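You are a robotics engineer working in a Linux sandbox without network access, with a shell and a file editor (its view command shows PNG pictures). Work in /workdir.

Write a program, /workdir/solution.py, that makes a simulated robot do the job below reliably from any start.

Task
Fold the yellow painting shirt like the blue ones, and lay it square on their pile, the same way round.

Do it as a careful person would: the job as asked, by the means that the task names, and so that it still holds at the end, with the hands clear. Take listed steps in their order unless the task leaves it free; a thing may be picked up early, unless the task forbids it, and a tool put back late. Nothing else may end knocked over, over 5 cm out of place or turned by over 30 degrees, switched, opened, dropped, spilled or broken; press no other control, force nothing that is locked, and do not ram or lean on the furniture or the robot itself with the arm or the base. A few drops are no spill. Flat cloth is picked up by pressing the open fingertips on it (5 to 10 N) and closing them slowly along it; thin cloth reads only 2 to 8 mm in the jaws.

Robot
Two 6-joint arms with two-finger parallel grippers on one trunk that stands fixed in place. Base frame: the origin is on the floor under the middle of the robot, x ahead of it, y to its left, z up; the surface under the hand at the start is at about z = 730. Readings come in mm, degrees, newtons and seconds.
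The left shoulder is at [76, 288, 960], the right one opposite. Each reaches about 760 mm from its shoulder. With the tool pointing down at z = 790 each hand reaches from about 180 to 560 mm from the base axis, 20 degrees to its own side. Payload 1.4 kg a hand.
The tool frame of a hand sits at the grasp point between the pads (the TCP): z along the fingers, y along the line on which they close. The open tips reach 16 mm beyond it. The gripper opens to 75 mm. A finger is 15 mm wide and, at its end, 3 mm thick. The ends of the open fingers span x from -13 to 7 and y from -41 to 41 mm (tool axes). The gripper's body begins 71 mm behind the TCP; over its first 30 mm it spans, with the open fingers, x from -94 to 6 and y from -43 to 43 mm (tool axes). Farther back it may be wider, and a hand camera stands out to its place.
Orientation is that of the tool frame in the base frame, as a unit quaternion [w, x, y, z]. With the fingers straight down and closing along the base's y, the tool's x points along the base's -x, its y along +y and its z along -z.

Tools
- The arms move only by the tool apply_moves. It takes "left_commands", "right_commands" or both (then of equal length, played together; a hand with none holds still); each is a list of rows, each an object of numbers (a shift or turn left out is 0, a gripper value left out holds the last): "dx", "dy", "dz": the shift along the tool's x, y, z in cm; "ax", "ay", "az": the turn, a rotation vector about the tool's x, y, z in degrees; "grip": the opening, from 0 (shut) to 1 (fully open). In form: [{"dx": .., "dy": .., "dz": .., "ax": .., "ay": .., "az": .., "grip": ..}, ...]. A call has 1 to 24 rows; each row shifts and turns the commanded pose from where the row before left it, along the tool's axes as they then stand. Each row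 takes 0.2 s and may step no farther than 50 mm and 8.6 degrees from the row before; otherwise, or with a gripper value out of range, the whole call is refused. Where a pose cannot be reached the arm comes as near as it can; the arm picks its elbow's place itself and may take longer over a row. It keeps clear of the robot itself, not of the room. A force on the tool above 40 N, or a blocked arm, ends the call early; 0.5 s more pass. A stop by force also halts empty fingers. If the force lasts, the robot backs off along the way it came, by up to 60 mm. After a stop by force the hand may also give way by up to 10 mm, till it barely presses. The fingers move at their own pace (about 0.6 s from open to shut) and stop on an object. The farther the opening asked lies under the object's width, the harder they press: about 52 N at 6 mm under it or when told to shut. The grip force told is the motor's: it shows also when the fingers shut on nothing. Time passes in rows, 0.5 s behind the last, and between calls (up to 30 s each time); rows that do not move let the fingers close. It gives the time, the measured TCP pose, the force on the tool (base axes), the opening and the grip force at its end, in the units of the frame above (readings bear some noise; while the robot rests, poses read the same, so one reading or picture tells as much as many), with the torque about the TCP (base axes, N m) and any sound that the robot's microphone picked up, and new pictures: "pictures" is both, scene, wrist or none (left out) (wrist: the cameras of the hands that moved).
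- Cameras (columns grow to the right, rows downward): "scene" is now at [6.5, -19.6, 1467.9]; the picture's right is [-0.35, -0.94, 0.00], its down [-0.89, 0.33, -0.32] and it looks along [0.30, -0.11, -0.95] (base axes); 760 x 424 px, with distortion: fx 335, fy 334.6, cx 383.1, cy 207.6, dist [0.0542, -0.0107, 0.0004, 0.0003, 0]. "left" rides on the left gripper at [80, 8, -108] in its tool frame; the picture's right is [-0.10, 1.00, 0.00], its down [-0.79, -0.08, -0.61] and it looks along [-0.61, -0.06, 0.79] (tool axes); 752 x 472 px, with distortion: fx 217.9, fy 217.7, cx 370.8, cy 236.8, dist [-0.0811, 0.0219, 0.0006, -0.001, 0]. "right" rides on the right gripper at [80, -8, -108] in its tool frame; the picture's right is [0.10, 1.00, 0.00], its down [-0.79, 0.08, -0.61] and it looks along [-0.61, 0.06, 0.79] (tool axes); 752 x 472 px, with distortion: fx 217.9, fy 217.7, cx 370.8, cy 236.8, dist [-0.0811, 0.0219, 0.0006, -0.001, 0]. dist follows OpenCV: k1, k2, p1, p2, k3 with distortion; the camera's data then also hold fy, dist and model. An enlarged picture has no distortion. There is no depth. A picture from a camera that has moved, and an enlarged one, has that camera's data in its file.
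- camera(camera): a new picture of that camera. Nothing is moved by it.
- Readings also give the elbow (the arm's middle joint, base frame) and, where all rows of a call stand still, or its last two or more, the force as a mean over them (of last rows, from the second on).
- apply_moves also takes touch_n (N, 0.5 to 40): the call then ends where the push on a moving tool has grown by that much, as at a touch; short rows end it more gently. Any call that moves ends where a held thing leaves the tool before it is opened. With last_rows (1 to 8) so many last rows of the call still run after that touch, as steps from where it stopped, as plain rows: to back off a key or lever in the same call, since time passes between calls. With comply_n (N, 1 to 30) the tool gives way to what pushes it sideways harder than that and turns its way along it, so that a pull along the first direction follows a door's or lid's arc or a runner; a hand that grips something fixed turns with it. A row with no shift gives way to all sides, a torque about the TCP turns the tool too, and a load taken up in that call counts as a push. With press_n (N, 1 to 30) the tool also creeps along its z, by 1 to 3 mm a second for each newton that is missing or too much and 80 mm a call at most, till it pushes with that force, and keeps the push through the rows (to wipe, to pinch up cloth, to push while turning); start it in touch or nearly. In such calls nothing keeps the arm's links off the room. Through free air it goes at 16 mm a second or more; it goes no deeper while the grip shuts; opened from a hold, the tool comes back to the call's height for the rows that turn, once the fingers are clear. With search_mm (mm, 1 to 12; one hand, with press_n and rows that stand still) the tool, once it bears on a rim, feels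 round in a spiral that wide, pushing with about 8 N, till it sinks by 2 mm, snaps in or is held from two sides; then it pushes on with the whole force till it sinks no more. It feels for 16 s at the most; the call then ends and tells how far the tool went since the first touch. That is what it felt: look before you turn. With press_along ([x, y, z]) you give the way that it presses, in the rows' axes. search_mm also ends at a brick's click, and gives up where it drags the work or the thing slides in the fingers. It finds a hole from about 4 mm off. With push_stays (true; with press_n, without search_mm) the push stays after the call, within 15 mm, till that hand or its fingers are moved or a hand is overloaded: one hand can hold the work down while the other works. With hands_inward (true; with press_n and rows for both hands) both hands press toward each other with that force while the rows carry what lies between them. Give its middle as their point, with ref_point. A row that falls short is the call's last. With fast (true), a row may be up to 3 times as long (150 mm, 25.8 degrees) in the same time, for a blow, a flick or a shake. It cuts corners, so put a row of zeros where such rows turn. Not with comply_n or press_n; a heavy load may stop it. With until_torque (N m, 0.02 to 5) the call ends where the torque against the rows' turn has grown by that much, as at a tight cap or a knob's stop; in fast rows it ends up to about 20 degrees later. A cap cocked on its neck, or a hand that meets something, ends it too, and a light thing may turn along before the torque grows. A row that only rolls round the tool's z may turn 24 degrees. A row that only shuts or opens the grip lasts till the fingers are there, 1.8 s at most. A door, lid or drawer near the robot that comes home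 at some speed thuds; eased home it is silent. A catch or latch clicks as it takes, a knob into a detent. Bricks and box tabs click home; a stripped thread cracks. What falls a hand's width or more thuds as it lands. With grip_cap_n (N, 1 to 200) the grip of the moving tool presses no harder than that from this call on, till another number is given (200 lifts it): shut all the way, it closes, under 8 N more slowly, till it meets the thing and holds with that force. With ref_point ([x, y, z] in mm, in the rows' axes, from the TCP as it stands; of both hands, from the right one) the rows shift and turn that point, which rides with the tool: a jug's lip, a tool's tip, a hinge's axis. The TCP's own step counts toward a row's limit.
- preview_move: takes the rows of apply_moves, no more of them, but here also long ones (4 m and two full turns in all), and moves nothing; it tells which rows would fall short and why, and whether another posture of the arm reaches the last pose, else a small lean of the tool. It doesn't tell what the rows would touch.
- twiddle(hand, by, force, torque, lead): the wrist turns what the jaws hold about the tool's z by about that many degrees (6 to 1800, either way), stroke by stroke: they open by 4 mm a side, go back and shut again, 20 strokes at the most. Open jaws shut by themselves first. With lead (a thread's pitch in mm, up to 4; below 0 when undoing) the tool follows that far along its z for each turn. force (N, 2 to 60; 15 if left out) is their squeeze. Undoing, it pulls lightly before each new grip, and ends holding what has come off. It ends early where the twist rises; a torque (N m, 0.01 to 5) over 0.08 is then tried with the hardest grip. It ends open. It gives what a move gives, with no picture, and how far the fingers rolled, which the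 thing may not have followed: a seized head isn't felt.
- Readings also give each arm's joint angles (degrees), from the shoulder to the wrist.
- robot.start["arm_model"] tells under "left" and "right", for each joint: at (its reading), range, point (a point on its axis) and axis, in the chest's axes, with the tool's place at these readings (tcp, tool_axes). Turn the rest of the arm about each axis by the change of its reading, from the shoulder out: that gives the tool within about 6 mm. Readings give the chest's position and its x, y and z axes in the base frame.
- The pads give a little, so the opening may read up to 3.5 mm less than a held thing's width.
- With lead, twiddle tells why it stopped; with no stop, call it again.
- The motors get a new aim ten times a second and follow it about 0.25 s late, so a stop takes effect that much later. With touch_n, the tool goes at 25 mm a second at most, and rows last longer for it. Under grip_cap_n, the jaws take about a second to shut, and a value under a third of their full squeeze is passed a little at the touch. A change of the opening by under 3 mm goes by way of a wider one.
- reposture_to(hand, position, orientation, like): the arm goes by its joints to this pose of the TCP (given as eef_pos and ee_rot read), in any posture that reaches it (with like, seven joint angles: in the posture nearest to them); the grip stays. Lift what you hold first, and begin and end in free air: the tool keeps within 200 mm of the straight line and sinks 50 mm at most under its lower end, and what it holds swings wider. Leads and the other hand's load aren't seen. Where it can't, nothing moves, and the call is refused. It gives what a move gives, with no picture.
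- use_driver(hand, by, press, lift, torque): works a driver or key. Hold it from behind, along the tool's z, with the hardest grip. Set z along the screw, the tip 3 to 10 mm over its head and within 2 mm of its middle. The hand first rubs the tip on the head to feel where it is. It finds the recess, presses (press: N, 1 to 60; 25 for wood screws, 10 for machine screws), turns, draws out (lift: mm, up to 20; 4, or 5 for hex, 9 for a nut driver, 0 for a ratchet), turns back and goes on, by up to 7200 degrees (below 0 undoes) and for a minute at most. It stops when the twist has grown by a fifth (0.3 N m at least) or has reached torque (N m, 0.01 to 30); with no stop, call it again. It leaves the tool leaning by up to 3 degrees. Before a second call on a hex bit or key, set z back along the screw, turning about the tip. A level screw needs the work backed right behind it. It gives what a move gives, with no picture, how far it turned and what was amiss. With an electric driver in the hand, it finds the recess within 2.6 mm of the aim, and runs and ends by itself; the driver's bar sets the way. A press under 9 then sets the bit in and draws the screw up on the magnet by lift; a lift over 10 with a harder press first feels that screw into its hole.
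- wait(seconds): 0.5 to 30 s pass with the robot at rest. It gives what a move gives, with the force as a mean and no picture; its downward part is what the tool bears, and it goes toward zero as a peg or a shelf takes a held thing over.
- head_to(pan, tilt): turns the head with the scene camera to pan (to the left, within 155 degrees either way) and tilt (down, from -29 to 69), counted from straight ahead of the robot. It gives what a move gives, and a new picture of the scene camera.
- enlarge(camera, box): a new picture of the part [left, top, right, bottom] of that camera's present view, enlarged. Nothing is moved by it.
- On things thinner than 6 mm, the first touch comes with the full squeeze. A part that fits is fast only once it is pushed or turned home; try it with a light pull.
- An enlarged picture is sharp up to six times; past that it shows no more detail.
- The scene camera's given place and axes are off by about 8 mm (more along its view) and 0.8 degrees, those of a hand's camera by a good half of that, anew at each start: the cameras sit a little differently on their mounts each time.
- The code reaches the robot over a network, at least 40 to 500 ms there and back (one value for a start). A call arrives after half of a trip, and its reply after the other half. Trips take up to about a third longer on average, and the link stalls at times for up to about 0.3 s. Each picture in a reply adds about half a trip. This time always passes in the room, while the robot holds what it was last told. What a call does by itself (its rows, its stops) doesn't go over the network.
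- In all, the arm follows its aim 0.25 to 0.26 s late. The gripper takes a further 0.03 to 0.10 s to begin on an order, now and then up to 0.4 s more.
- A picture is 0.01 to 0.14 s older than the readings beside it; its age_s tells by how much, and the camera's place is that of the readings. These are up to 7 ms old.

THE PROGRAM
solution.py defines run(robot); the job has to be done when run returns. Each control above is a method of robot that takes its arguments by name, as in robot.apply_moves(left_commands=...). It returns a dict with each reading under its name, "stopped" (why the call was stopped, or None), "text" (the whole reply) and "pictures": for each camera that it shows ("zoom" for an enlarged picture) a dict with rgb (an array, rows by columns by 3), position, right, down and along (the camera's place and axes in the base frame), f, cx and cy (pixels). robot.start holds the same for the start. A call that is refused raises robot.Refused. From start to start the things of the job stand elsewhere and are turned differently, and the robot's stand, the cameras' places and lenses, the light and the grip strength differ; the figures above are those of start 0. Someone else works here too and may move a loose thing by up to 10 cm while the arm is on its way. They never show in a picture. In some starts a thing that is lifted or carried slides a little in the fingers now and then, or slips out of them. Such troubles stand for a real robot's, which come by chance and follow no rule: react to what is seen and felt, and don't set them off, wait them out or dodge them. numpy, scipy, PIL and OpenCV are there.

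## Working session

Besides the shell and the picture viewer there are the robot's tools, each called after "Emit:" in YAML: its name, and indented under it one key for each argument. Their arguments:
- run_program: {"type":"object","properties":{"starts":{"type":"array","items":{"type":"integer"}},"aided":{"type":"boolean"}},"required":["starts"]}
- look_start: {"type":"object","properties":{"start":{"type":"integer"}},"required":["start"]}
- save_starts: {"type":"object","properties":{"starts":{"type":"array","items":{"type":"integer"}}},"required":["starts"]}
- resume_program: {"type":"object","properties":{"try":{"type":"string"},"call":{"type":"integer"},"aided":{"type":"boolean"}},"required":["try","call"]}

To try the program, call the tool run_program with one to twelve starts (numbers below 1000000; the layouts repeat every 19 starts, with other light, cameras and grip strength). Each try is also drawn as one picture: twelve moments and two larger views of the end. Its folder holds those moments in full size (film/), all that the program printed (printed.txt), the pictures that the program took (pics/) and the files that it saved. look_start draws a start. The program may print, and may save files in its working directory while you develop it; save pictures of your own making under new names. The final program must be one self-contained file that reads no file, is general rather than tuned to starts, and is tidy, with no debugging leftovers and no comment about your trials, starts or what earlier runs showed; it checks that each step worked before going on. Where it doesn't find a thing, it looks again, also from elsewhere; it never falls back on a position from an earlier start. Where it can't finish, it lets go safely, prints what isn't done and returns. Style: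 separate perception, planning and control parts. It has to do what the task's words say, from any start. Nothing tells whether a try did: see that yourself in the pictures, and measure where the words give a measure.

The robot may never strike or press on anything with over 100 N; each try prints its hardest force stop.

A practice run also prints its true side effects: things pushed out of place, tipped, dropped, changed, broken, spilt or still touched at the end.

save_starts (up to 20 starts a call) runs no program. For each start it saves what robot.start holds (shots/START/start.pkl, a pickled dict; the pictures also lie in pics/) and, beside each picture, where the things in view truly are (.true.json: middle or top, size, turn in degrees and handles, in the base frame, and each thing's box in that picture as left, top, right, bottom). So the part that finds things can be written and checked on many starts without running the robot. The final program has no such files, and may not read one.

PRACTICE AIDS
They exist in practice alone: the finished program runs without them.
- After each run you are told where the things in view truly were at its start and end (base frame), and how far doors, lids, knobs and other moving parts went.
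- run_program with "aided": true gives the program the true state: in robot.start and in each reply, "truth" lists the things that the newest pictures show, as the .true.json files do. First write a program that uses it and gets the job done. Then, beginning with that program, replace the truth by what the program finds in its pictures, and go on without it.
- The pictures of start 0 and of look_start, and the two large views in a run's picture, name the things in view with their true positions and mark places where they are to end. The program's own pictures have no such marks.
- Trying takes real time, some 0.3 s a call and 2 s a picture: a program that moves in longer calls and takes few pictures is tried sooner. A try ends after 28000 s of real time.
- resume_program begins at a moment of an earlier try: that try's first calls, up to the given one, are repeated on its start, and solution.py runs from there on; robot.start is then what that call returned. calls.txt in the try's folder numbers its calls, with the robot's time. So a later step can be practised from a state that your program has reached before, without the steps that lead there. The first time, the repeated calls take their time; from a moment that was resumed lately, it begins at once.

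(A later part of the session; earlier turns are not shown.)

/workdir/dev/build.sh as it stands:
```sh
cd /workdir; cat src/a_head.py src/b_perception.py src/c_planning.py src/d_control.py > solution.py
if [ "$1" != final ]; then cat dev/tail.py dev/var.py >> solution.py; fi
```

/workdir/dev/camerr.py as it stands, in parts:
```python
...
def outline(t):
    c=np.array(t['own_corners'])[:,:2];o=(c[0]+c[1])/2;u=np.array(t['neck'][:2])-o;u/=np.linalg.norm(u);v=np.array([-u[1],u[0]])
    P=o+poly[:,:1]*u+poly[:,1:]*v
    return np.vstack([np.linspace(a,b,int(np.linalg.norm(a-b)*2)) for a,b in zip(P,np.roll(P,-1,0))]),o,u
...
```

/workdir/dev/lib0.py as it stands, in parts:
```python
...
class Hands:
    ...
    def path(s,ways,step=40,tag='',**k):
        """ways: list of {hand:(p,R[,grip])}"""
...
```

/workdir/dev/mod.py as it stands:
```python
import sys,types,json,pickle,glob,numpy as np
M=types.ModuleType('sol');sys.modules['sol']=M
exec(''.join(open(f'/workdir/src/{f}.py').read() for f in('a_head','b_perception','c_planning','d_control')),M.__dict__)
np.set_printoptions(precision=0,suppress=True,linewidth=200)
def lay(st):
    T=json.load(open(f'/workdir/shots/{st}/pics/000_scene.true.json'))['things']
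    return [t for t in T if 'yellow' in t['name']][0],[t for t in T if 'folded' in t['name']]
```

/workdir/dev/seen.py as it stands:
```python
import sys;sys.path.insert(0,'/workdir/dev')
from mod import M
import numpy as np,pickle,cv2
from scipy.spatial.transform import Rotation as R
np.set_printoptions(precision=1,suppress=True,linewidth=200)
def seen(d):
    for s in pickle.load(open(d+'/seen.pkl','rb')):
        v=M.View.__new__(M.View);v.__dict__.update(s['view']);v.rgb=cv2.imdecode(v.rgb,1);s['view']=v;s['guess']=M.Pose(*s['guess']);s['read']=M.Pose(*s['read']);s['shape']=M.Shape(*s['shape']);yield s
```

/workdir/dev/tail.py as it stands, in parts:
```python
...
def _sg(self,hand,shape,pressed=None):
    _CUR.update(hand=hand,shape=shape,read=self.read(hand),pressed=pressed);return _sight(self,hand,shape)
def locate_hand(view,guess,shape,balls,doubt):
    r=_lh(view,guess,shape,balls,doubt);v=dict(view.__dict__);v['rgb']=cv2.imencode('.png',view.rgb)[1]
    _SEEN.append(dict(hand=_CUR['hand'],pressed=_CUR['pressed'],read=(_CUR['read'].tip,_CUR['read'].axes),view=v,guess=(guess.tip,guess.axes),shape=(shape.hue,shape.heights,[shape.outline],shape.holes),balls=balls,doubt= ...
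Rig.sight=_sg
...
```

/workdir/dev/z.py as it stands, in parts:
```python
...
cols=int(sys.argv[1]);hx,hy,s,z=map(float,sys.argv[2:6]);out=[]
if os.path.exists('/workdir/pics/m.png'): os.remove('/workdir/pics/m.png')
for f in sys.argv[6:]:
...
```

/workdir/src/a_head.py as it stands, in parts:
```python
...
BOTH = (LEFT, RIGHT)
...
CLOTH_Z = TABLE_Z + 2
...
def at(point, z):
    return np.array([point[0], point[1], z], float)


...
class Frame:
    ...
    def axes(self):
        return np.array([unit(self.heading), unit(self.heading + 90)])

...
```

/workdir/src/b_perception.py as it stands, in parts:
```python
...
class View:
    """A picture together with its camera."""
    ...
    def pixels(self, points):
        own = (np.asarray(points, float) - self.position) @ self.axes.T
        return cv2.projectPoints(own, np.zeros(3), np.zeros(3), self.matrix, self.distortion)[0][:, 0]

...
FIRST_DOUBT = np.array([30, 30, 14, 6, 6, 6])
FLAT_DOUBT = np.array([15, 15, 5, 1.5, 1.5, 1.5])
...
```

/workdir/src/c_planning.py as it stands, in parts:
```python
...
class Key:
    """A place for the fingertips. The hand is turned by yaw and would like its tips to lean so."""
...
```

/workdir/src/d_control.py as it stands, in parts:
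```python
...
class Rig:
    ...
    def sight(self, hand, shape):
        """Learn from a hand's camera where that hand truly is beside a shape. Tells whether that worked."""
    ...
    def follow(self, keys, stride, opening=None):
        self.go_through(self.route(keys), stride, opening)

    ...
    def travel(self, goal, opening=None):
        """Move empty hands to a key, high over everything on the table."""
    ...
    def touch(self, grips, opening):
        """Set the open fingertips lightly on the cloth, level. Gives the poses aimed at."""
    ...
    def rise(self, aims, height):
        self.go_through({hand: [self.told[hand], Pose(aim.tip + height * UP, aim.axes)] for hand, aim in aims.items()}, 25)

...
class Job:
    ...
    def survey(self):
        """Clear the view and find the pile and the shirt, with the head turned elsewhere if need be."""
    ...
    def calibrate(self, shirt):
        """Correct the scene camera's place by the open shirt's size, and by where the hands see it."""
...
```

```bash
cd /workdir && cat > dev/ov.py <<'E'
# ov.py cols scale rundir:idx ... : hand pictures with the shape drawn by the fitted pose
import sys;sys.path.insert(0,'/workdir/dev')
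from seen import *
out=[];C={}
for a in sys.argv[3:]:
    d,i=a.split(':');d='runs/'+d.replace('/','_start')
    if d not in C: C[d]=list(seen(d))
    s=C[d][int(i)];v=s['view'];g=s['guess'];t,q=M.locate_hand(v,g,s['shape'],s['balls'],s['doubt']);im=v.rgb[...,::-1].copy()
    for pose,col in ((g,(0,0,255)),(t,(0,255,0))):
        T=pose.axes@g.axes.T;w=M.View.__new__(M.View);w.__dict__.update(v.__dict__);w.position=pose.tip+T@(v.position-g.tip);w.axes=v.axes@T.T
        P=np.c_[s['shape'].outline[::3],np.full(len(s['shape'].outline[::3]),s['shape'].heights[0])];o=(P-w.position)@w.axes.T;P=P[o[:,2]>.35*np.linalg.norm(o,axis=1)]
        for u in w.pixels(P): cv2.circle(im,tuple(u.astype(int)),2,col,-1)
    im=cv2.resize(im,None,fx=float(sys.argv[2]),fy=float(sys.argv[2]),interpolation=cv2.INTER_AREA)
    cv2.putText(im,'%s %s %s q%.2f'%(a,s['hand'][0],(t.tip-g.tip).round(),q),(3,14),0,.45,(255,255,255),1);out.append(im)
c=int(sys.argv[1])
while len(out)%c: out.append(out[0]*0)
cv2.imwrite('pics/m.png',np.vstack([np.hstack(out[i:i+c]) for i in range(0,len(out),c)]))
E
python3 dev/ov.py 3 0.65 021/58:2 021/58:7 021/58:9 021/58:11 021/58:13 021/58:15; grep -n "touch" runs/021_start58/log.txt | cut -c1-130
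```

```text
16:11 21s touch/place_fingers | l [218.  -3. 748.] F[ 0. -1.  6.] w38.0 | r [567. -13. 756.] F[-10.  -6.   9.] w38.0
32:26 63s touch/place_fingers | l [426. 261. 750.] F[-2.  0.  6.] w29.8 | r [290.   5. 753.] F[ 0. -0.  2.] w30.2
36:30 67s touch/place_fingers | r [283.  11. 751.] F[2. 1. 4.] w30.0
51:44 99s touch/place_fingers | l [ 425. -123.  762.] F[-2.  3.  8.] w38.0 | r [ 518. -115.  754.] F[-2. -1.  4.] w37.8
55:48 104s touch/place_fingers | l [ 400. -109.  765.] F[-2.  4.  5.] w38.2 | r [ 528. -121.  754.] F[-7. -3.  4.] w37.8
59:52 108s touch/place_fingers | l [ 386. -112.  762.] F[-5.  8.  5.] w38.2
77:70 146s touch/place_fingers | l [388. -12. 758.] F[-2.  3.  0.] w46.4 | r [584. -20. 762.] F[-4. -2.  8.] w45.8
81:74 150s touch/place_fingers | l [425. -32. 762.] F[-2.  2.  6.] w46.4 | r [571. -24. 762.] F[1. 0. 5.] w45.8
85:78 154s touch/place_fingers | l [410. -22. 758.] F[-2.  3.  6.] w46.2
91:83 162s touch/place_fingers | l [417. -28. 760.] F[-2.  3.  5.] w51.0
97:88 169s touch/place_fingers | l [416. -33. 762.] F[-0.  1.  6.] w56.0
100:91 172s touch/place_fingers | l [404. -37. 758.] F[-3.  4.  6.] w55.8
103:94 176s touch/place_fingers | l [410. -39. 758.] F[-0. -0.  8.] w55.6
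109:99 182s touch/place_fingers | l [408. -36. 758.] F[-6.  5.  7.] w61.2
```

View /workdir/pics/m.png

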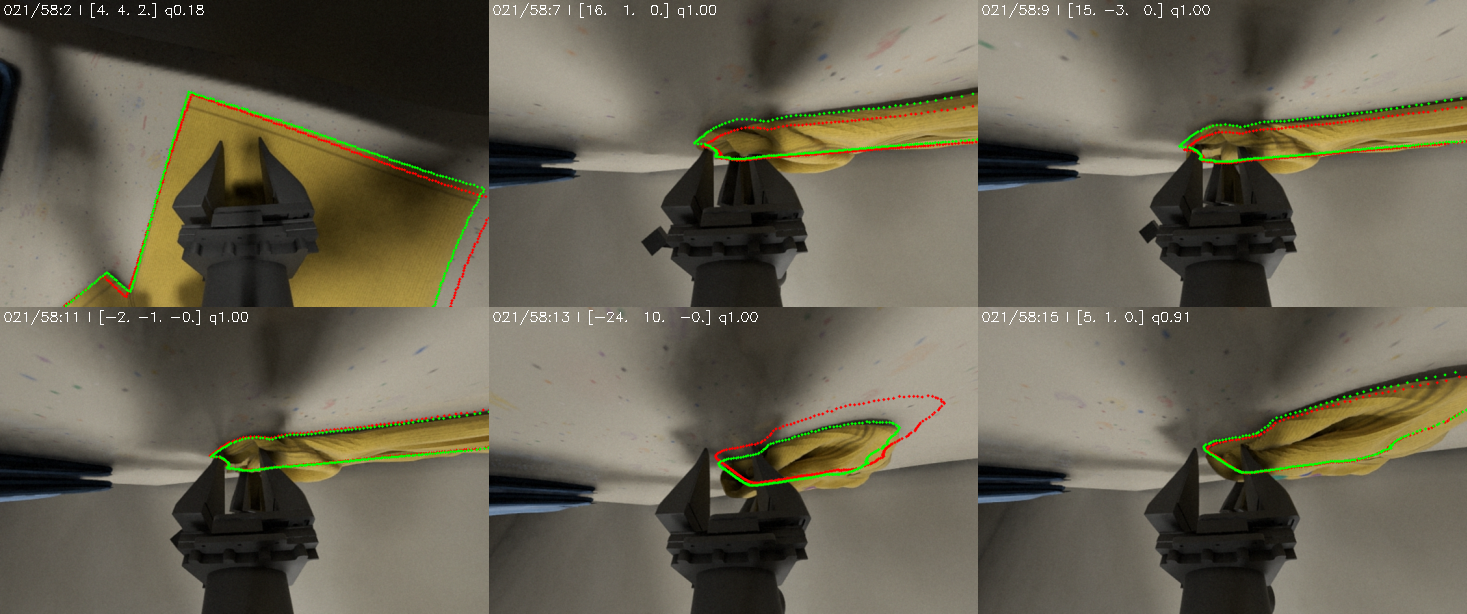

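```bash
cd /workdir && cp dev/var.py dev/var21.py && sed -i "s/_CUR.update(hand=hand,/_CUR.update(q=self.reply[hand+'_joint angles'],hand=hand,/; s/_SEEN.append(dict(hand=/_SEEN.append(dict(q=_CUR['q'],hand=/" dev/tail.py && cat > dev/var.py <<'E'
_VARIANTS={}
def _cal(self):
    global FLAT_DOUBT
    rig=self.rig;shirt=self.calibrate(self.survey());FLAT_DOUBT=FIRST_DOUBT
    K=lambda x,y,z,yaw,a,b:Key(np.array([x,y,z],float),yaw,np.array([a,b],float),3)
    P=[(K(260,-50,805,20,0,0),K(590,-60,805,10,25,5)),
       (K(580,200,830,-90,12,-6),K(560,-140,830,-85,4,0)),
       (K(400,220,805,-97,0,0),K(270,-30,805,83,0,0)),
       (K(480,220,805,-97,-20,2),K(500,-60,805,83,-7,9)),
       (K(406,-150,805,-12,35,-7),K(545,-160,805,41,12,10)),
       (K(406,-150,860,-12,35,-7),K(545,-160,860,41,12,10)),
       (K(406,-150,805,-12,35,-7),K(545,-160,805,41,12,10)),
       (K(401,-150,805,-47,22,-23),K(545,-160,805,68,7,19)),
       (K(430,110,820,0,20,-40),K(570,90,820,-30,35,22)),
       (K(436,-55,805,-22,33,-13),K(574,-55,805,46,17,17)),
       (K(350,110,880,0,0,0),K(350,-110,880,0,0,0)),
       (K(350,110,820,-70,0,0),K(350,-140,820,70,0,0)),
       (K(350,130,820,40,0,0),K(350,-130,820,-40,0,0))]
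    for i,p in enumerate(P):
        g=dict(zip(BOTH,p))
        if i in(5,6,7,9,11,12): rig.follow([g],30)
        else: rig.travel(g,40)
        for h in BOTH: rig.sight(h,shirt.shape)
        if i in(0,6):
            a=rig.touch({h:replace(k,tip=at(k.tip,CLOTH_Z),level=True) for h,k in g.items()},38);rig.rise(a,40)
Job.run=_cal
E
sh dev/build.sh
```

```text
(no output)
```

Emit:
run_program:
  starts: [58,59,60,61,65,75,53,52]
  aided: true

```text
start 58: the program ran to its end; ended at 93 s after 51 calls; force stops 0; side effects: none; picture: runs/022_start58/film.png
truly, at the start (base frame, mm): yellow painting shirt middle [416.0, 80.0, 732.0], its own corners (two of the hem, then the upper outer ends) [[196.0, 262.0, 732.0], [174.0, -70.0, 732.0], [514.0, -179.0, 733.0], [547.0, 324.0, 733.0]], the middle of its top edge [619.0, 67.0, 732.0], 100% lying open; folded painting shirt middle [308.0, -383.0, 761.0], turned -89.0 degrees; folded painting shirt middle [306.0, -380.0, 740.0], turned -91.0 degrees
truly, at the end (base frame, mm): yellow painting shirt middle [416.0, 80.0, 732.0], its own corners (two of the hem, then the upper outer ends) [[196.0, 262.0, 732.0], [174.0, -70.0, 732.0], [513.0, -179.0, 732.0], [547.0, 324.0, 733.0]], the middle of its top edge [618.0, 66.0, 732.0], 100% lying open; folded painting shirt middle [308.0, -383.0, 761.0], turned -89.0 degrees; folded painting shirt middle [306.0, -380.0, 740.0], turned -91.0 degrees
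truly, parts that move: door lever turns from 0 (shut) to 40 (open) degrees: -0 at the start, -0 to -0 on the way, -0 at the end
Done: the shirt lies folded on the pile.

start 59: the program ran to its end; ended at 84 s after 51 calls; force stops 0; side effects: none; picture: runs/022_start59/film.png
truly, at the start (base frame, mm): yellow painting shirt middle [470.0, -23.0, 732.0], its own corners (two of the hem, then the upper outer ends) [[263.0, 173.0, 732.0], [218.0, -156.0, 732.0], [549.0, -289.0, 733.0], [618.0, 211.0, 733.0]], the middle of its top edge [671.0, -51.0, 732.0], 100% lying open; folded painting shirt middle [358.0, -483.0, 761.0], turned -89.0 degrees; folded painting shirt middle [356.0, -480.0, 740.0], turned -91.0 degrees
truly, at the end (base frame, mm): yellow painting shirt middle [470.0, -23.0, 732.0], its own corners (two of the hem, then the upper outer ends) [[263.0, 173.0, 732.0], [221.0, -158.0, 732.0], [547.0, -288.0, 732.0], [618.0, 211.0, 732.0]], the middle of its top edge [670.0, -51.0, 732.0], 100% lying open; folded painting shirt middle [356.0, -480.0, 740.0], turned -91.0 degrees; folded painting shirt middle [358.0, -483.0, 761.0], turned -89.0 degrees
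truly, parts that move: door lever turns from 0 (shut) to 40 (open) degrees: -0 at the start, -0 to -0 on the way, -0 at the end
Done: the shirt lies folded on the pile.

start 60: the program ran to its end; ended at 84 s after 51 calls; force stops 0; side effects: none; picture: runs/022_start60/film.png
truly, at the start (base frame, mm): yellow painting shirt middle [490.0, 10.0, 732.0], its own corners (two of the hem, then the upper outer ends) [[261.0, 180.0, 732.0], [256.0, -153.0, 732.0], [601.0, -244.0, 733.0], [608.0, 260.0, 733.0]], the middle of its top edge [693.0, 7.0, 732.0], 100% lying open; folded painting shirt middle [358.0, -483.0, 761.0], turned -89.0 degrees; folded painting shirt middle [356.0, -480.0, 740.0], turned -91.0 degrees
truly, at the end (base frame, mm): yellow painting shirt middle [490.0, 10.0, 732.0], its own corners (two of the hem, then the upper outer ends) [[261.0, 179.0, 732.0], [258.0, -153.0, 732.0], [597.0, -245.0, 732.0], [609.0, 260.0, 732.0]], the middle of its top edge [691.0, 5.0, 732.0], 100% lying open; folded painting shirt middle [356.0, -480.0, 740.0], turned -91.0 degrees; folded painting shirt middle [358.0, -483.0, 761.0], turned -89.0 degrees
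truly, parts that move: door lever turns from 0 (shut) to 40 (open) degrees: -0 at the start, -0 to -0 on the way, -0 at the end
Done: the shirt lies folded on the pile.

start 61: the program ran to its end; ended at 97 s after 51 calls; force stops 0; side effects: none; picture: runs/022_start61/film.png
truly, at the start (base frame, mm): yellow painting shirt middle [440.0, 7.0, 732.0], its own corners (two of the hem, then the upper outer ends) [[201.0, 162.0, 732.0], [217.0, -170.0, 732.0], [567.0, -239.0, 732.0], [542.0, 265.0, 733.0]], the middle of its top edge [643.0, 17.0, 732.0], 100% lying open; folded painting shirt middle [308.0, -483.0, 761.0], turned -89.0 degrees; folded painting shirt middle [306.0, -480.0, 740.0], turned -91.0 degrees
truly, at the end (base frame, mm): yellow painting shirt middle [440.0, 7.0, 732.0], its own corners (two of the hem, then the upper outer ends) [[201.0, 162.0, 732.0], [218.0, -171.0, 732.0], [564.0, -240.0, 732.0], [543.0, 264.0, 732.0]], the middle of its top edge [641.0, 16.0, 732.0], 100% lying open; folded painting shirt middle [308.0, -483.0, 761.0], turned -89.0 degrees; folded painting shirt middle [306.0, -480.0, 740.0], turned -91.0 degrees
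truly, parts that move: door lever turns from 0 (shut) to 40 (open) degrees: -0 at the start, -0 to -0 on the way, -0 at the end
Done: the shirt lies folded on the pile.

start 65: the program ran to its end; ended at 98 s after 51 calls; force stops 0; side effects: none; picture: runs/022_start65/film.png
truly, at the start (base frame, mm): yellow painting shirt middle [461.0, 57.0, 732.0], its own corners (two of the hem, then the upper outer ends) [[225.0, 217.0, 732.0], [235.0, -116.0, 732.0], [583.0, -192.0, 733.0], [568.0, 312.0, 733.0]], the middle of its top edge [664.0, 63.0, 732.0], 100% lying open; folded painting shirt middle [358.0, -383.0, 761.0], turned -89.0 degrees; folded painting shirt middle [356.0, -380.0, 740.0], turned -91.0 degrees
truly, at the end (base frame, mm): yellow painting shirt middle [461.0, 57.0, 732.0], its own corners (two of the hem, then the upper outer ends) [[225.0, 217.0, 732.0], [234.0, -115.0, 732.0], [579.0, -193.0, 732.0], [569.0, 312.0, 732.0]], the middle of its top edge [663.0, 61.0, 732.0], 100% lying open; folded painting shirt middle [358.0, -383.0, 761.0], turned -89.0 degrees; folded painting shirt middle [356.0, -380.0, 740.0], turned -91.0 degrees
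truly, parts that move: door lever turns from 0 (shut) to 40 (open) degrees: -0 at the start, -0 to -0 on the way, -0 at the end
Done: the shirt lies folded on the pile.

start 75: the program ran to its end; ended at 80 s after 51 calls; force stops 0; side effects: none; picture: runs/022_start75/film.png
truly, at the start (base frame, mm): yellow painting shirt middle [480.0, 33.0, 732.0], its own corners (two of the hem, then the upper outer ends) [[263.0, 219.0, 732.0], [235.0, -113.0, 732.0], [573.0, -228.0, 733.0], [616.0, 275.0, 733.0]], the middle of its top edge [682.0, 16.0, 732.0], 100% lying open; folded painting shirt middle [358.0, -433.0, 761.0], turned -89.0 degrees; folded painting shirt middle [356.0, -430.0, 740.0], turned -91.0 degrees
truly, at the end (base frame, mm): yellow painting shirt middle [480.0, 33.0, 732.0], its own corners (two of the hem, then the upper outer ends) [[263.0, 219.0, 732.0], [235.0, -112.0, 732.0], [572.0, -228.0, 732.0], [616.0, 275.0, 732.0]], the middle of its top edge [682.0, 16.0, 732.0], 100% lying open; folded painting shirt middle [358.0, -433.0, 761.0], turned -89.0 degrees; folded painting shirt middle [356.0, -430.0, 740.0], turned -91.0 degrees
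truly, parts that move: door lever turns from 0 (shut) to 40 (open) degrees: -0 at the start, -0 to -0 on the way, -0 at the end
Done: the shirt lies folded on the pile.

start 53: the program ran to its end; ended at 82 s after 51 calls; force stops 0; side effects: none; picture: runs/022_start53/film.png
truly, at the start (base frame, mm): yellow painting shirt middle [409.0, 33.0, 732.0], its own corners (two of the hem, then the upper outer ends) [[184.0, 208.0, 732.0], [171.0, -125.0, 732.0], [514.0, -224.0, 733.0], [534.0, 280.0, 733.0]], the middle of its top edge [612.0, 25.0, 732.0], 100% lying open; folded painting shirt middle [358.0, -433.0, 761.0], turned -89.0 degrees; folded painting shirt middle [356.0, -430.0, 740.0], turned -91.0 degrees
truly, at the end (base frame, mm): yellow painting shirt middle [409.0, 33.0, 732.0], its own corners (two of the hem, then the upper outer ends) [[184.0, 208.0, 732.0], [172.0, -125.0, 732.0], [512.0, -224.0, 732.0], [534.0, 280.0, 732.0]], the middle of its top edge [611.0, 24.0, 732.0], 100% lying open; folded painting shirt middle [358.0, -433.0, 761.0], turned -89.0 degrees; folded painting shirt middle [356.0, -430.0, 740.0], turned -91.0 degrees
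truly, parts that move: door lever turns from 0 (shut) to 40 (open) degrees: -0 at the start, -0 to -0 on the way, -0 at the end
Done: the shirt lies folded on the pile.

start 52: the program ran to its end; ended at 110 s after 51 calls; force stops 0; side effects: none; picture: runs/022_start52/film.png
truly, at the start (base frame, mm): yellow painting shirt middle [470.0, 62.0, 732.0], its own corners (two of the hem, then the upper outer ends) [[217.0, 193.0, 732.0], [265.0, -136.0, 732.0], [620.0, -171.0, 733.0], [547.0, 328.0, 733.0]], the middle of its top edge [671.0, 91.0, 732.0], 100% lying open; folded painting shirt middle [358.0, -383.0, 761.0], turned -89.0 degrees; folded painting shirt middle [356.0, -380.0, 740.0], turned -91.0 degrees
truly, at the end (base frame, mm): yellow painting shirt middle [470.0, 62.0, 732.0], its own corners (two of the hem, then the upper outer ends) [[217.0, 193.0, 732.0], [264.0, -135.0, 732.0], [618.0, -172.0, 732.0], [547.0, 328.0, 732.0]], the middle of its top edge [670.0, 90.0, 732.0], 100% lying open; folded painting shirt middle [358.0, -383.0, 761.0], turned -89.0 degrees; folded painting shirt middle [356.0, -380.0, 740.0], turned -91.0 degrees
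truly, parts that move: door lever turns from 0 (shut) to 40 (open) degrees: -0 at the start, -0 to -0 on the way, -0 at the end
Done: the shirt lies folded on the pile.
```

```bash
cd /workdir; ls; ls dev src; cat dev/build.sh; cat src/a_head.py; cat src/b_perception.py
```

```text
dev
pics
runs
shots
solution.py
src
src_F
src_P1
start0
dev:
build.sh
cal.py
camerr.py
dry.py
dry2.py
dryall.sh
dryflow.py
e1.py
e10.py
e2.py
e3.py
e4.py
e5.py
e6.py
e7.py
e8.py
e9.py
ik.py
kin.py
lib0.py
m.py
mod.py
o.py
ov.py
pick.sh
plan0.py
seen.py
selfc.py
selffit.py
st.py
tail.py
tr.py
var.py
var21.py
vis.py
w.py
w.sh
z.py

src:
a_head.py
b_perception.py
c_planning.py
d_control.py
cd /workdir; cat src/a_head.py src/b_perception.py src/c_planning.py src/d_control.py > solution.py
if [ "$1" != final ]; then cat dev/tail.py dev/var.py >> solution.py; fi
"""Fold the yellow shirt like the blue ones and lay it square on their pile.

The job takes four holds, each with both hands:
1. The shirt is lifted by its right fold line and laid out face down, that side on its back.
2. The other side is turned onto the back, which leaves a strip.
3. The shoulders are turned over onto the hem, which leaves a packet, collar and print on top.
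4. The packet is taken by its fold and drawn onto the pile.
Before each hold the hands clear the view, and what is seen of the shirt decides what comes next.

Lengths are in mm and angles in degrees, in the base frame unless said otherwise.
"""
from dataclasses import dataclass, field, replace

import cv2
import numpy as np
from scipy import ndimage
from scipy.optimize import least_squares
from scipy.spatial.transform import Rotation, Slerp

LEFT, RIGHT = "left", "right"
BOTH = (LEFT, RIGHT)

TABLE_Z = 730.0
CLOTH_Z = TABLE_Z + 2
PILE_TOP = TABLE_Z + 42

# The plate that carries the arms, as two opposite corners.
PLATE = np.array([[-60.0, -400.0, 868.0], [160.0, 400.0, 893.0]])

# The left half of the shirt's cut: distance from the hem, distance from the middle line.
HALF_CUT = np.array([(0, 166.5), (264, 166.5), (248, 204), (340, 262), (400, 163),
                     (436, 70), (451, 54), (439, 32), (435, 0)])
SHIRT_CUT = np.vstack([HALF_CUT, HALF_CUT[-2::-1] * [1, -1]])


class Trouble(Exception):
    """A step did not come out as it should."""


# ======================================================================================
# Geometry
# ======================================================================================

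def unit(angle):
    """The horizontal direction with this heading."""
    return np.array([np.cos(np.radians(angle)), np.sin(np.radians(angle))])


def heading_of(vector):
    return float(np.degrees(np.arctan2(vector[1], vector[0])))


def wrap(angle):
    return (angle + 180) % 360 - 180


def at(point, z):
    return np.array([point[0], point[1], z], float)


@dataclass
class Frame:
    """A place and a heading on the table; coordinates are (along, to the left)."""
    origin: np.ndarray
    heading: float

    @property
    def axes(self):
        return np.array([unit(self.heading), unit(self.heading + 90)])

    def to_base(self, points):
        return self.origin + np.asarray(points, float) @ self.axes

    def to_own(self, points):
        return (np.asarray(points, float) - self.origin) @ self.axes.T


@dataclass
class Rectangle(Frame):
    """A frame in the middle of something oblong."""
    length: float
    width: float

    def beyond(self, points):
        """How far points lie outside the sides; below zero inside."""
        return (abs(self.to_own(points)) - [self.length / 2, self.width / 2]).max(-1)

    def surroundings(self, margin):
        half = np.array([self.length, self.width]) / 2 + margin
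        return self.to_base(half * [(1, 1), (1, -1), (-1, -1), (-1, 1)])


TIP_IN_TOOL = np.array([-3.0, 0.0, 16.0])


@dataclass
class Pose:
    """The point between the fingertips, and the tool's axes as columns."""
    tip: np.ndarray
    axes: np.ndarray

    @property
    def tcp(self):
        return self.tip - self.axes @ TIP_IN_TOOL


# ======================================================================================
# Perception
# ======================================================================================

YELLOW_HUE, BLUE_HUE = 24, 106
HUE_SPREAD = {YELLOW_HUE: 7, BLUE_HUE: 10}


class View:
    """A picture together with its camera."""

    def __init__(self, picture):
        self.rgb = np.ascontiguousarray(picture["rgb"], np.uint8)
        self.position = np.array(picture["position"], float)
        self.axes = np.array([picture[name] for name in ("right", "down", "along")], float)
        self.matrix = np.array([[picture["f"], 0, picture["cx"]],
                                [0, picture.get("fy", picture["f"]), picture["cy"]], [0, 0, 1]])
        self.distortion = np.array(picture.get("dist", np.zeros(5)), float)

    def rays(self, pixels):
        flat = cv2.undistortPointsIter(np.asarray(pixels, float).reshape(-1, 1, 2), self.matrix,
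                                       self.distortion, None, None, (3, 50, 1e-8))[:, 0]
        rays = np.c_[flat, np.ones(len(flat))] @ self.axes
        return rays / np.linalg.norm(rays, axis=1, keepdims=True)

    def pixels(self, points):
        own = (np.asarray(points, float) - self.position) @ self.axes.T
        return cv2.projectPoints(own, np.zeros(3), np.zeros(3), self.matrix, self.distortion)[0][:, 0]

    def on_level(self, pixels, z):
        return hit_level(self.position, self.rays(pixels), z)

    def colour_edges(self, hue):
        """The closed edges, in pixels, of all cloth with this hue."""
        fine = cv2.resize(cv2.GaussianBlur(self.rgb, (3, 3), 0.6), None, fx=2, fy=2)
        hsv = cv2.cvtColor(fine, cv2.COLOR_RGB2HSV).astype(np.int16)
        saturation = hsv[..., 1] * (abs(hsv[..., 0] - hue) <= HUE_SPREAD[hue]) * (hsv[..., 2] > 16)
        strong = saturation[(saturation > 80) & (hsv[..., 2] > 70)]
        limit = 0.58 * np.percentile(strong, 70) if len(strong) else 255
        mask = cv2.medianBlur((saturation > limit).astype(np.uint8), 5)
        contours = cv2.findContours(mask, cv2.RETR_LIST, cv2.CHAIN_APPROX_NONE)[0]
        return [contour[::2, 0] / 2 - 0.25 for contour in contours if len(contour) > 60]


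def hit_level(position, rays, z):
    """Where rays from this position come down to the height z."""
    return position[:2] + rays[:, :2] * (z - position[2]) / np.minimum(rays[:, 2:], -0.02)


def hidden(position, points, balls):
    """Which points the plate, or any of the balls (x, y, z, radius), hides from this position."""
    lines = points - position
    with np.errstate(divide="ignore", invalid="ignore"):
        shares = (PLATE[:, None] + [[[-12]], [[12]]] - position) / lines
    behind_plate = np.maximum(shares.min(0).max(1), 0) < np.minimum(shares.max(0).min(1), 1)
    centres = balls[:, :3] - position
    share = np.clip(lines @ centres.T / (lines ** 2).sum(1, keepdims=True), 0, 1)
    miss = np.linalg.norm(share[..., None] * lines[:, None] - centres, axis=2)
    return behind_plate | (miss < balls[:, 3]).any(1)


def area_of(outline):
    return cv2.contourArea(np.asarray(outline, np.float32))


class Shape:
    """Cloth of one hue seen from above: what all the outlines share, less the holes of the print.

    Its rim may lie at any of the heights; the print lies at the last of them.
    """

    MARGIN = 150

    def __init__(self, hue, heights, outlines, holes=()):
        self.hue, self.heights, self.holes = hue, heights, holes
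        self.corner = np.floor(outlines[0].min(0)) - self.MARGIN
        self.size = (np.ptp(outlines[0], axis=0) + 2 * self.MARGIN).astype(int)[::-1]
        self.grid = np.min([self.draw([outline]) for outline in outlines], 0)
        self.area = float(self.grid.sum())
        self.rim_field = self.distance_field(self.grid)
        self.print_field = self.distance_field(1 - self.draw(holes))
        rims = cv2.findContours(self.grid, cv2.RETR_EXTERNAL, cv2.CHAIN_APPROX_NONE)[0]
        self.outline = max(rims, key=len)[:, 0] + self.corner if rims else outlines[0]

    def draw(self, outlines):
        grid = np.zeros(self.size, np.uint8)
        if len(outlines):
            cv2.fillPoly(grid, [np.round(line - self.corner).astype(np.int32) for line in outlines], 1)
        return grid

    @staticmethod
    def distance_field(grid):
        outside = cv2.distanceTransform(1 - grid, cv2.DIST_L2, 5)
        inside = cv2.distanceTransform(grid, cv2.DIST_L2, 5)
        return cv2.GaussianBlur(np.clip(outside - inside, -400, 400), (0, 0), 1.0)

    def read(self, distances, points):
        return ndimage.map_coordinates(distances, (points - self.corner).T[::-1], output=float,
                                       order=1, mode="nearest")

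    def beyond(self, points):
        """How far points lie outside the rim; below zero inside."""
        return self.read(self.rim_field, points)

    def miss(self, position, rays):
        """By how much rays miss the nearest edge of the colour, be it rim or print."""
        rim = np.min([self.beyond(hit_level(position, rays, z)) for z in self.heights], 0)
        dots = self.read(self.print_field, hit_level(position, rays, self.heights[-1]))
        return np.maximum(rim, dots)

    def open_rim(self, view, balls):
        """The points of the rim where the cloth ends, rather than passes behind the robot."""
        rim = self.outline[::4]
        return rim[~hidden(view.position, np.c_[rim, np.full(len(rim), self.heights[0])], balls)]


def find_cloth(view, hue, heights):
    """The largest piece of cloth with this hue, or None."""
    edges = sorted(view.colour_edges(hue), key=area_of)
    if not edges or area_of(edges[-1]) < 800:
        return None
    rim = edges.pop()
    holes = [view.on_level(edge, heights[-1]) for edge in edges
             if cv2.pointPolygonTest(rim.astype(np.float32), edge.mean(0), True) > 12]
    return Shape(hue, heights, [view.on_level(rim, z) for z in heights],
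                 [hole for hole in holes if area_of(hole) > 150])


def fit_cut(outline, rim):
    """Lay the shirt's cut over a rim. Gives the hem's frame, the scale and the share that fits."""
    if len(rim) < 50:
        return Frame(np.zeros(2), 0), 1.0, 0.0
    cut = Shape(YELLOW_HUE, (CLOTH_Z,), [outline])

    def misfit(x):
        return np.r_[cut.beyond(Frame(x[:2], x[2]).to_own(rim) / (1 + x[3] / 100)), [x[3]] * 5]

    fits = []
    for heading in range(-135, 181, 45):
        x = np.r_[rim.mean(0) - 240 * unit(heading), heading, 0]
        for softness in (20, 2):
            fit = least_squares(misfit, x, loss="cauchy", f_scale=softness, max_nfev=30)
            x = fit.x
        fits.append(fit)
    fit = min(fits, key=lambda fit: fit.cost)
    return Frame(fit.x[:2], wrap(fit.x[2])), 1 + fit.x[3] / 100, float(np.mean(abs(fit.fun) < 6))


def fit_rectangle(shape, heading):
    """The rectangle along a shape's four sides, headed as near to this heading as may be."""
    body = cv2.morphologyEx(shape.grid, cv2.MORPH_OPEN, cv2.getStructuringElement(cv2.MORPH_ELLIPSE, (61, 61)))
    middle, _, turn = cv2.minAreaRect(cv2.findNonZero(body if body.any() else shape.grid))
    frame = Frame(shape.corner + middle, heading + (turn - heading + 45) % 90 - 45)

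    def misfit(x):
        return Rectangle(x[:2], *x[2:]).beyond(shape.outline)

    x = np.r_[frame.origin, frame.heading, 2 * np.percentile(abs(frame.to_own(shape.outline)), 90, axis=0)]
    x = least_squares(misfit, x, loss="cauchy", f_scale=5).x
    return Rectangle(x[:2], *x[2:])


def refit_rectangle(guess, rim):
    """Where a rectangle of known size lies, told by a part of its rim."""
    def misfit(x):
        moved = replace(guess, origin=guess.origin + x[:2], heading=guess.heading + x[2])
        return np.r_[moved.beyond(rim), np.tile(x / 3, 4)]

    x = np.zeros(3)
    for softness in (30, 12, 5):
        x = least_squares(misfit, x, loss="cauchy", f_scale=softness).x
    return replace(guess, origin=guess.origin + x[:2], heading=guess.heading + x[2])


OPEN, HALF_FOLDED, STRIP, PACKET, STACKED = "open", "folded on one side", "a strip", "folded", "on the pile"

# The cut as it lies after the first fold, and the heights of the cloth's rim at each stage.
FOLD_LINE = 96
HALF_FOLDED_CUT = np.vstack([[(0, FOLD_LINE - 4), (428, FOLD_LINE - 4)], SHIRT_CUT[5:]])
RIM_HEIGHTS = {OPEN: (CLOTH_Z,), HALF_FOLDED: (CLOTH_Z, CLOTH_Z + 4), STRIP: (CLOTH_Z + 1, CLOTH_Z + 9),
               PACKET: (CLOTH_Z + 3, CLOTH_Z + 18), STACKED: (PILE_TOP + 3, PILE_TOP + 18)}
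PILE_HEIGHTS = (TABLE_Z + 8, TABLE_Z + 22, PILE_TOP - 5)


@dataclass
class Shirt:
    """The yellow shirt: how far it is folded, its shape, and its frame, which points to the collar."""
    stage: str
    shape: Shape
    frame: Frame
    view: View
    balls: np.ndarray
    scale: float = 1.0


def recognise_shirt(view, balls, pile):
    """The yellow shirt at one of its stages, or None."""
    seen = find_cloth(view, YELLOW_HUE, RIM_HEIGHTS[OPEN])
    if seen is None or seen.area < 24e3:
        return None
    if seen.area > 86e3:
        stage, cut = (OPEN, SHIRT_CUT) if seen.area > 132e3 else (HALF_FOLDED, HALF_FOLDED_CUT)
        frame, scale, fitting = fit_cut(cut, seen.open_rim(view, balls))
        outline = frame.to_base(cut * scale) if stage == OPEN and fitting > 0.95 else seen.outline
        shape = Shape(YELLOW_HUE, RIM_HEIGHTS[stage], [outline], seen.holes)
        return Shirt(stage, shape, frame, view, balls, scale) if fitting > 0.35 else None
    on_pile = pile.beyond(seen.outline.mean(0)) < 25
    stage, heading = (STACKED, pile.heading) if on_pile else (STRIP, -90) if seen.area > 58e3 else (PACKET, 80)
    shape = find_cloth(view, YELLOW_HUE, RIM_HEIGHTS[stage])
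    return Shirt(stage, shape, fit_rectangle(shape, heading), view, balls)


def camera_shift(view, read, opening):
    """How far a hand's camera sits from its stated place, in tool axes, told by the open fingertips."""
    tips = np.array([read.tcp + read.axes @ [4.4, side * (opening / 2 + 2.3), 16] for side in (-1, 1)])
    seen = []
    for column, row in view.pixels(tips).astype(int):
        patch = cv2.GaussianBlur(view.rgb[row - 30:row + 42, column - 38:column + 38].max(2), (3, 3), 0)
        finger, behind = np.percentile(patch, (4, 50))
        _, labels = cv2.connectedComponents((patch < finger + 0.35 * (behind - finger)).astype(np.uint8))
        rising = labels[-1][labels[-1] > 0]
        if not len(rising):
            return None
        rows, columns = np.nonzero(labels == np.bincount(rising).argmax())
        if rows.min() == 0:
            return None
        seen.append([column - 38 + columns[rows <= rows.min() + 2].mean(), row - 30 + rows.min()])
    across = [np.eye(3) - np.outer(ray, ray) for ray in view.rays(seen)]
    shift = np.linalg.solve(sum(across) + 0.02 * np.eye(3),
                            sum(a @ (tip - view.position) for a, tip in zip(across, tips)))
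    return read.axes.T @ shift if np.linalg.norm(shift) < 22 else None


def has_moved(view, shape):
    """Whether cloth of the shape's hue shows beside it. What hides a part of it does no harm."""
    edges = [edge for edge in view.colour_edges(shape.hue) if area_of(edge) > 400]
    if not edges:
        return False
    rays = view.rays(np.vstack(edges))
    beyond = np.min([shape.beyond(hit_level(view.position, rays, z)) for z in shape.heights], 0)
    return np.mean((beyond > 8) & (beyond < 130)) > 0.08


# How far a hand may be from where it is thought to be: along x, y and z, and turned about them.
FIRST_DOUBT = np.array([30, 30, 14, 6, 6, 6])
FLAT_DOUBT = np.array([15, 15, 5, 1.5, 1.5, 1.5])
THICK_DOUBT = np.array([15, 15, 0.5, 0.3, 0.3, 1.5])


def locate_hand(view, guess, shape, balls, doubt):
    """The true pose of a hand, from where its camera sees a known shape; and the share that fits."""
    edges = view.colour_edges(shape.hue)
    if not edges:
        return guess, 0.0
    pixels = np.vstack(edges)[::2]
    rays = view.rays(pixels)
    ground = hit_level(view.position, rays, shape.heights[0])
    usable = ((pixels > 3).all(1) & (pixels < np.array(view.rgb.shape[1::-1]) - 4).all(1)
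              & (rays[:, 2] < -0.25) & (shape.beyond(ground) < 140)
              & ~hidden(view.position, np.c_[ground, np.full(len(ground), shape.heights[0])], balls))
    rays = rays[usable]
    if len(rays) < 60:
        return guess, 0.0
    weights = np.minimum(1, 1.3 * -rays[:, 2]) ** 1.5
    grain = 2 if np.ptp(shape.heights) < 5 else 4

    def misfit(x):
        turn = Rotation.from_rotvec(x[3:], degrees=True).as_matrix()
        return weights * shape.miss(guess.tip + x[:3] + turn @ (view.position - guess.tip), rays @ turn.T)

    def softened(x, softness):
        misses = misfit(x)
        return np.r_[misses / np.sqrt((softness ** 2 + misses ** 2) * len(misses) / 60), x / doubt]

    shifts = [np.array([dx, dy, 0, 0, 0, 0.0]) for dx in range(-108, 109, 12) for dy in range(-108, 109, 12)]
    fits = []
    for x in [np.zeros(6)] + sorted(shifts, key=lambda x: (softened(x, 8) ** 2).sum())[:3]:
        for softness in (4 * grain, 2 * grain, grain):
            fit = least_squares(softened, x + 0.01, args=(softness,), x_scale=doubt / 4, max_nfev=25)
            x = fit.x
        fits.append(fit)
    x = min(fits, key=lambda fit: fit.cost).x
    true = Pose(guess.tip + x[:3], Rotation.from_rotvec(x[3:], degrees=True).as_matrix() @ guess.axes)
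    return true, float(np.mean(abs(misfit(x)) < 2 * grain))
```

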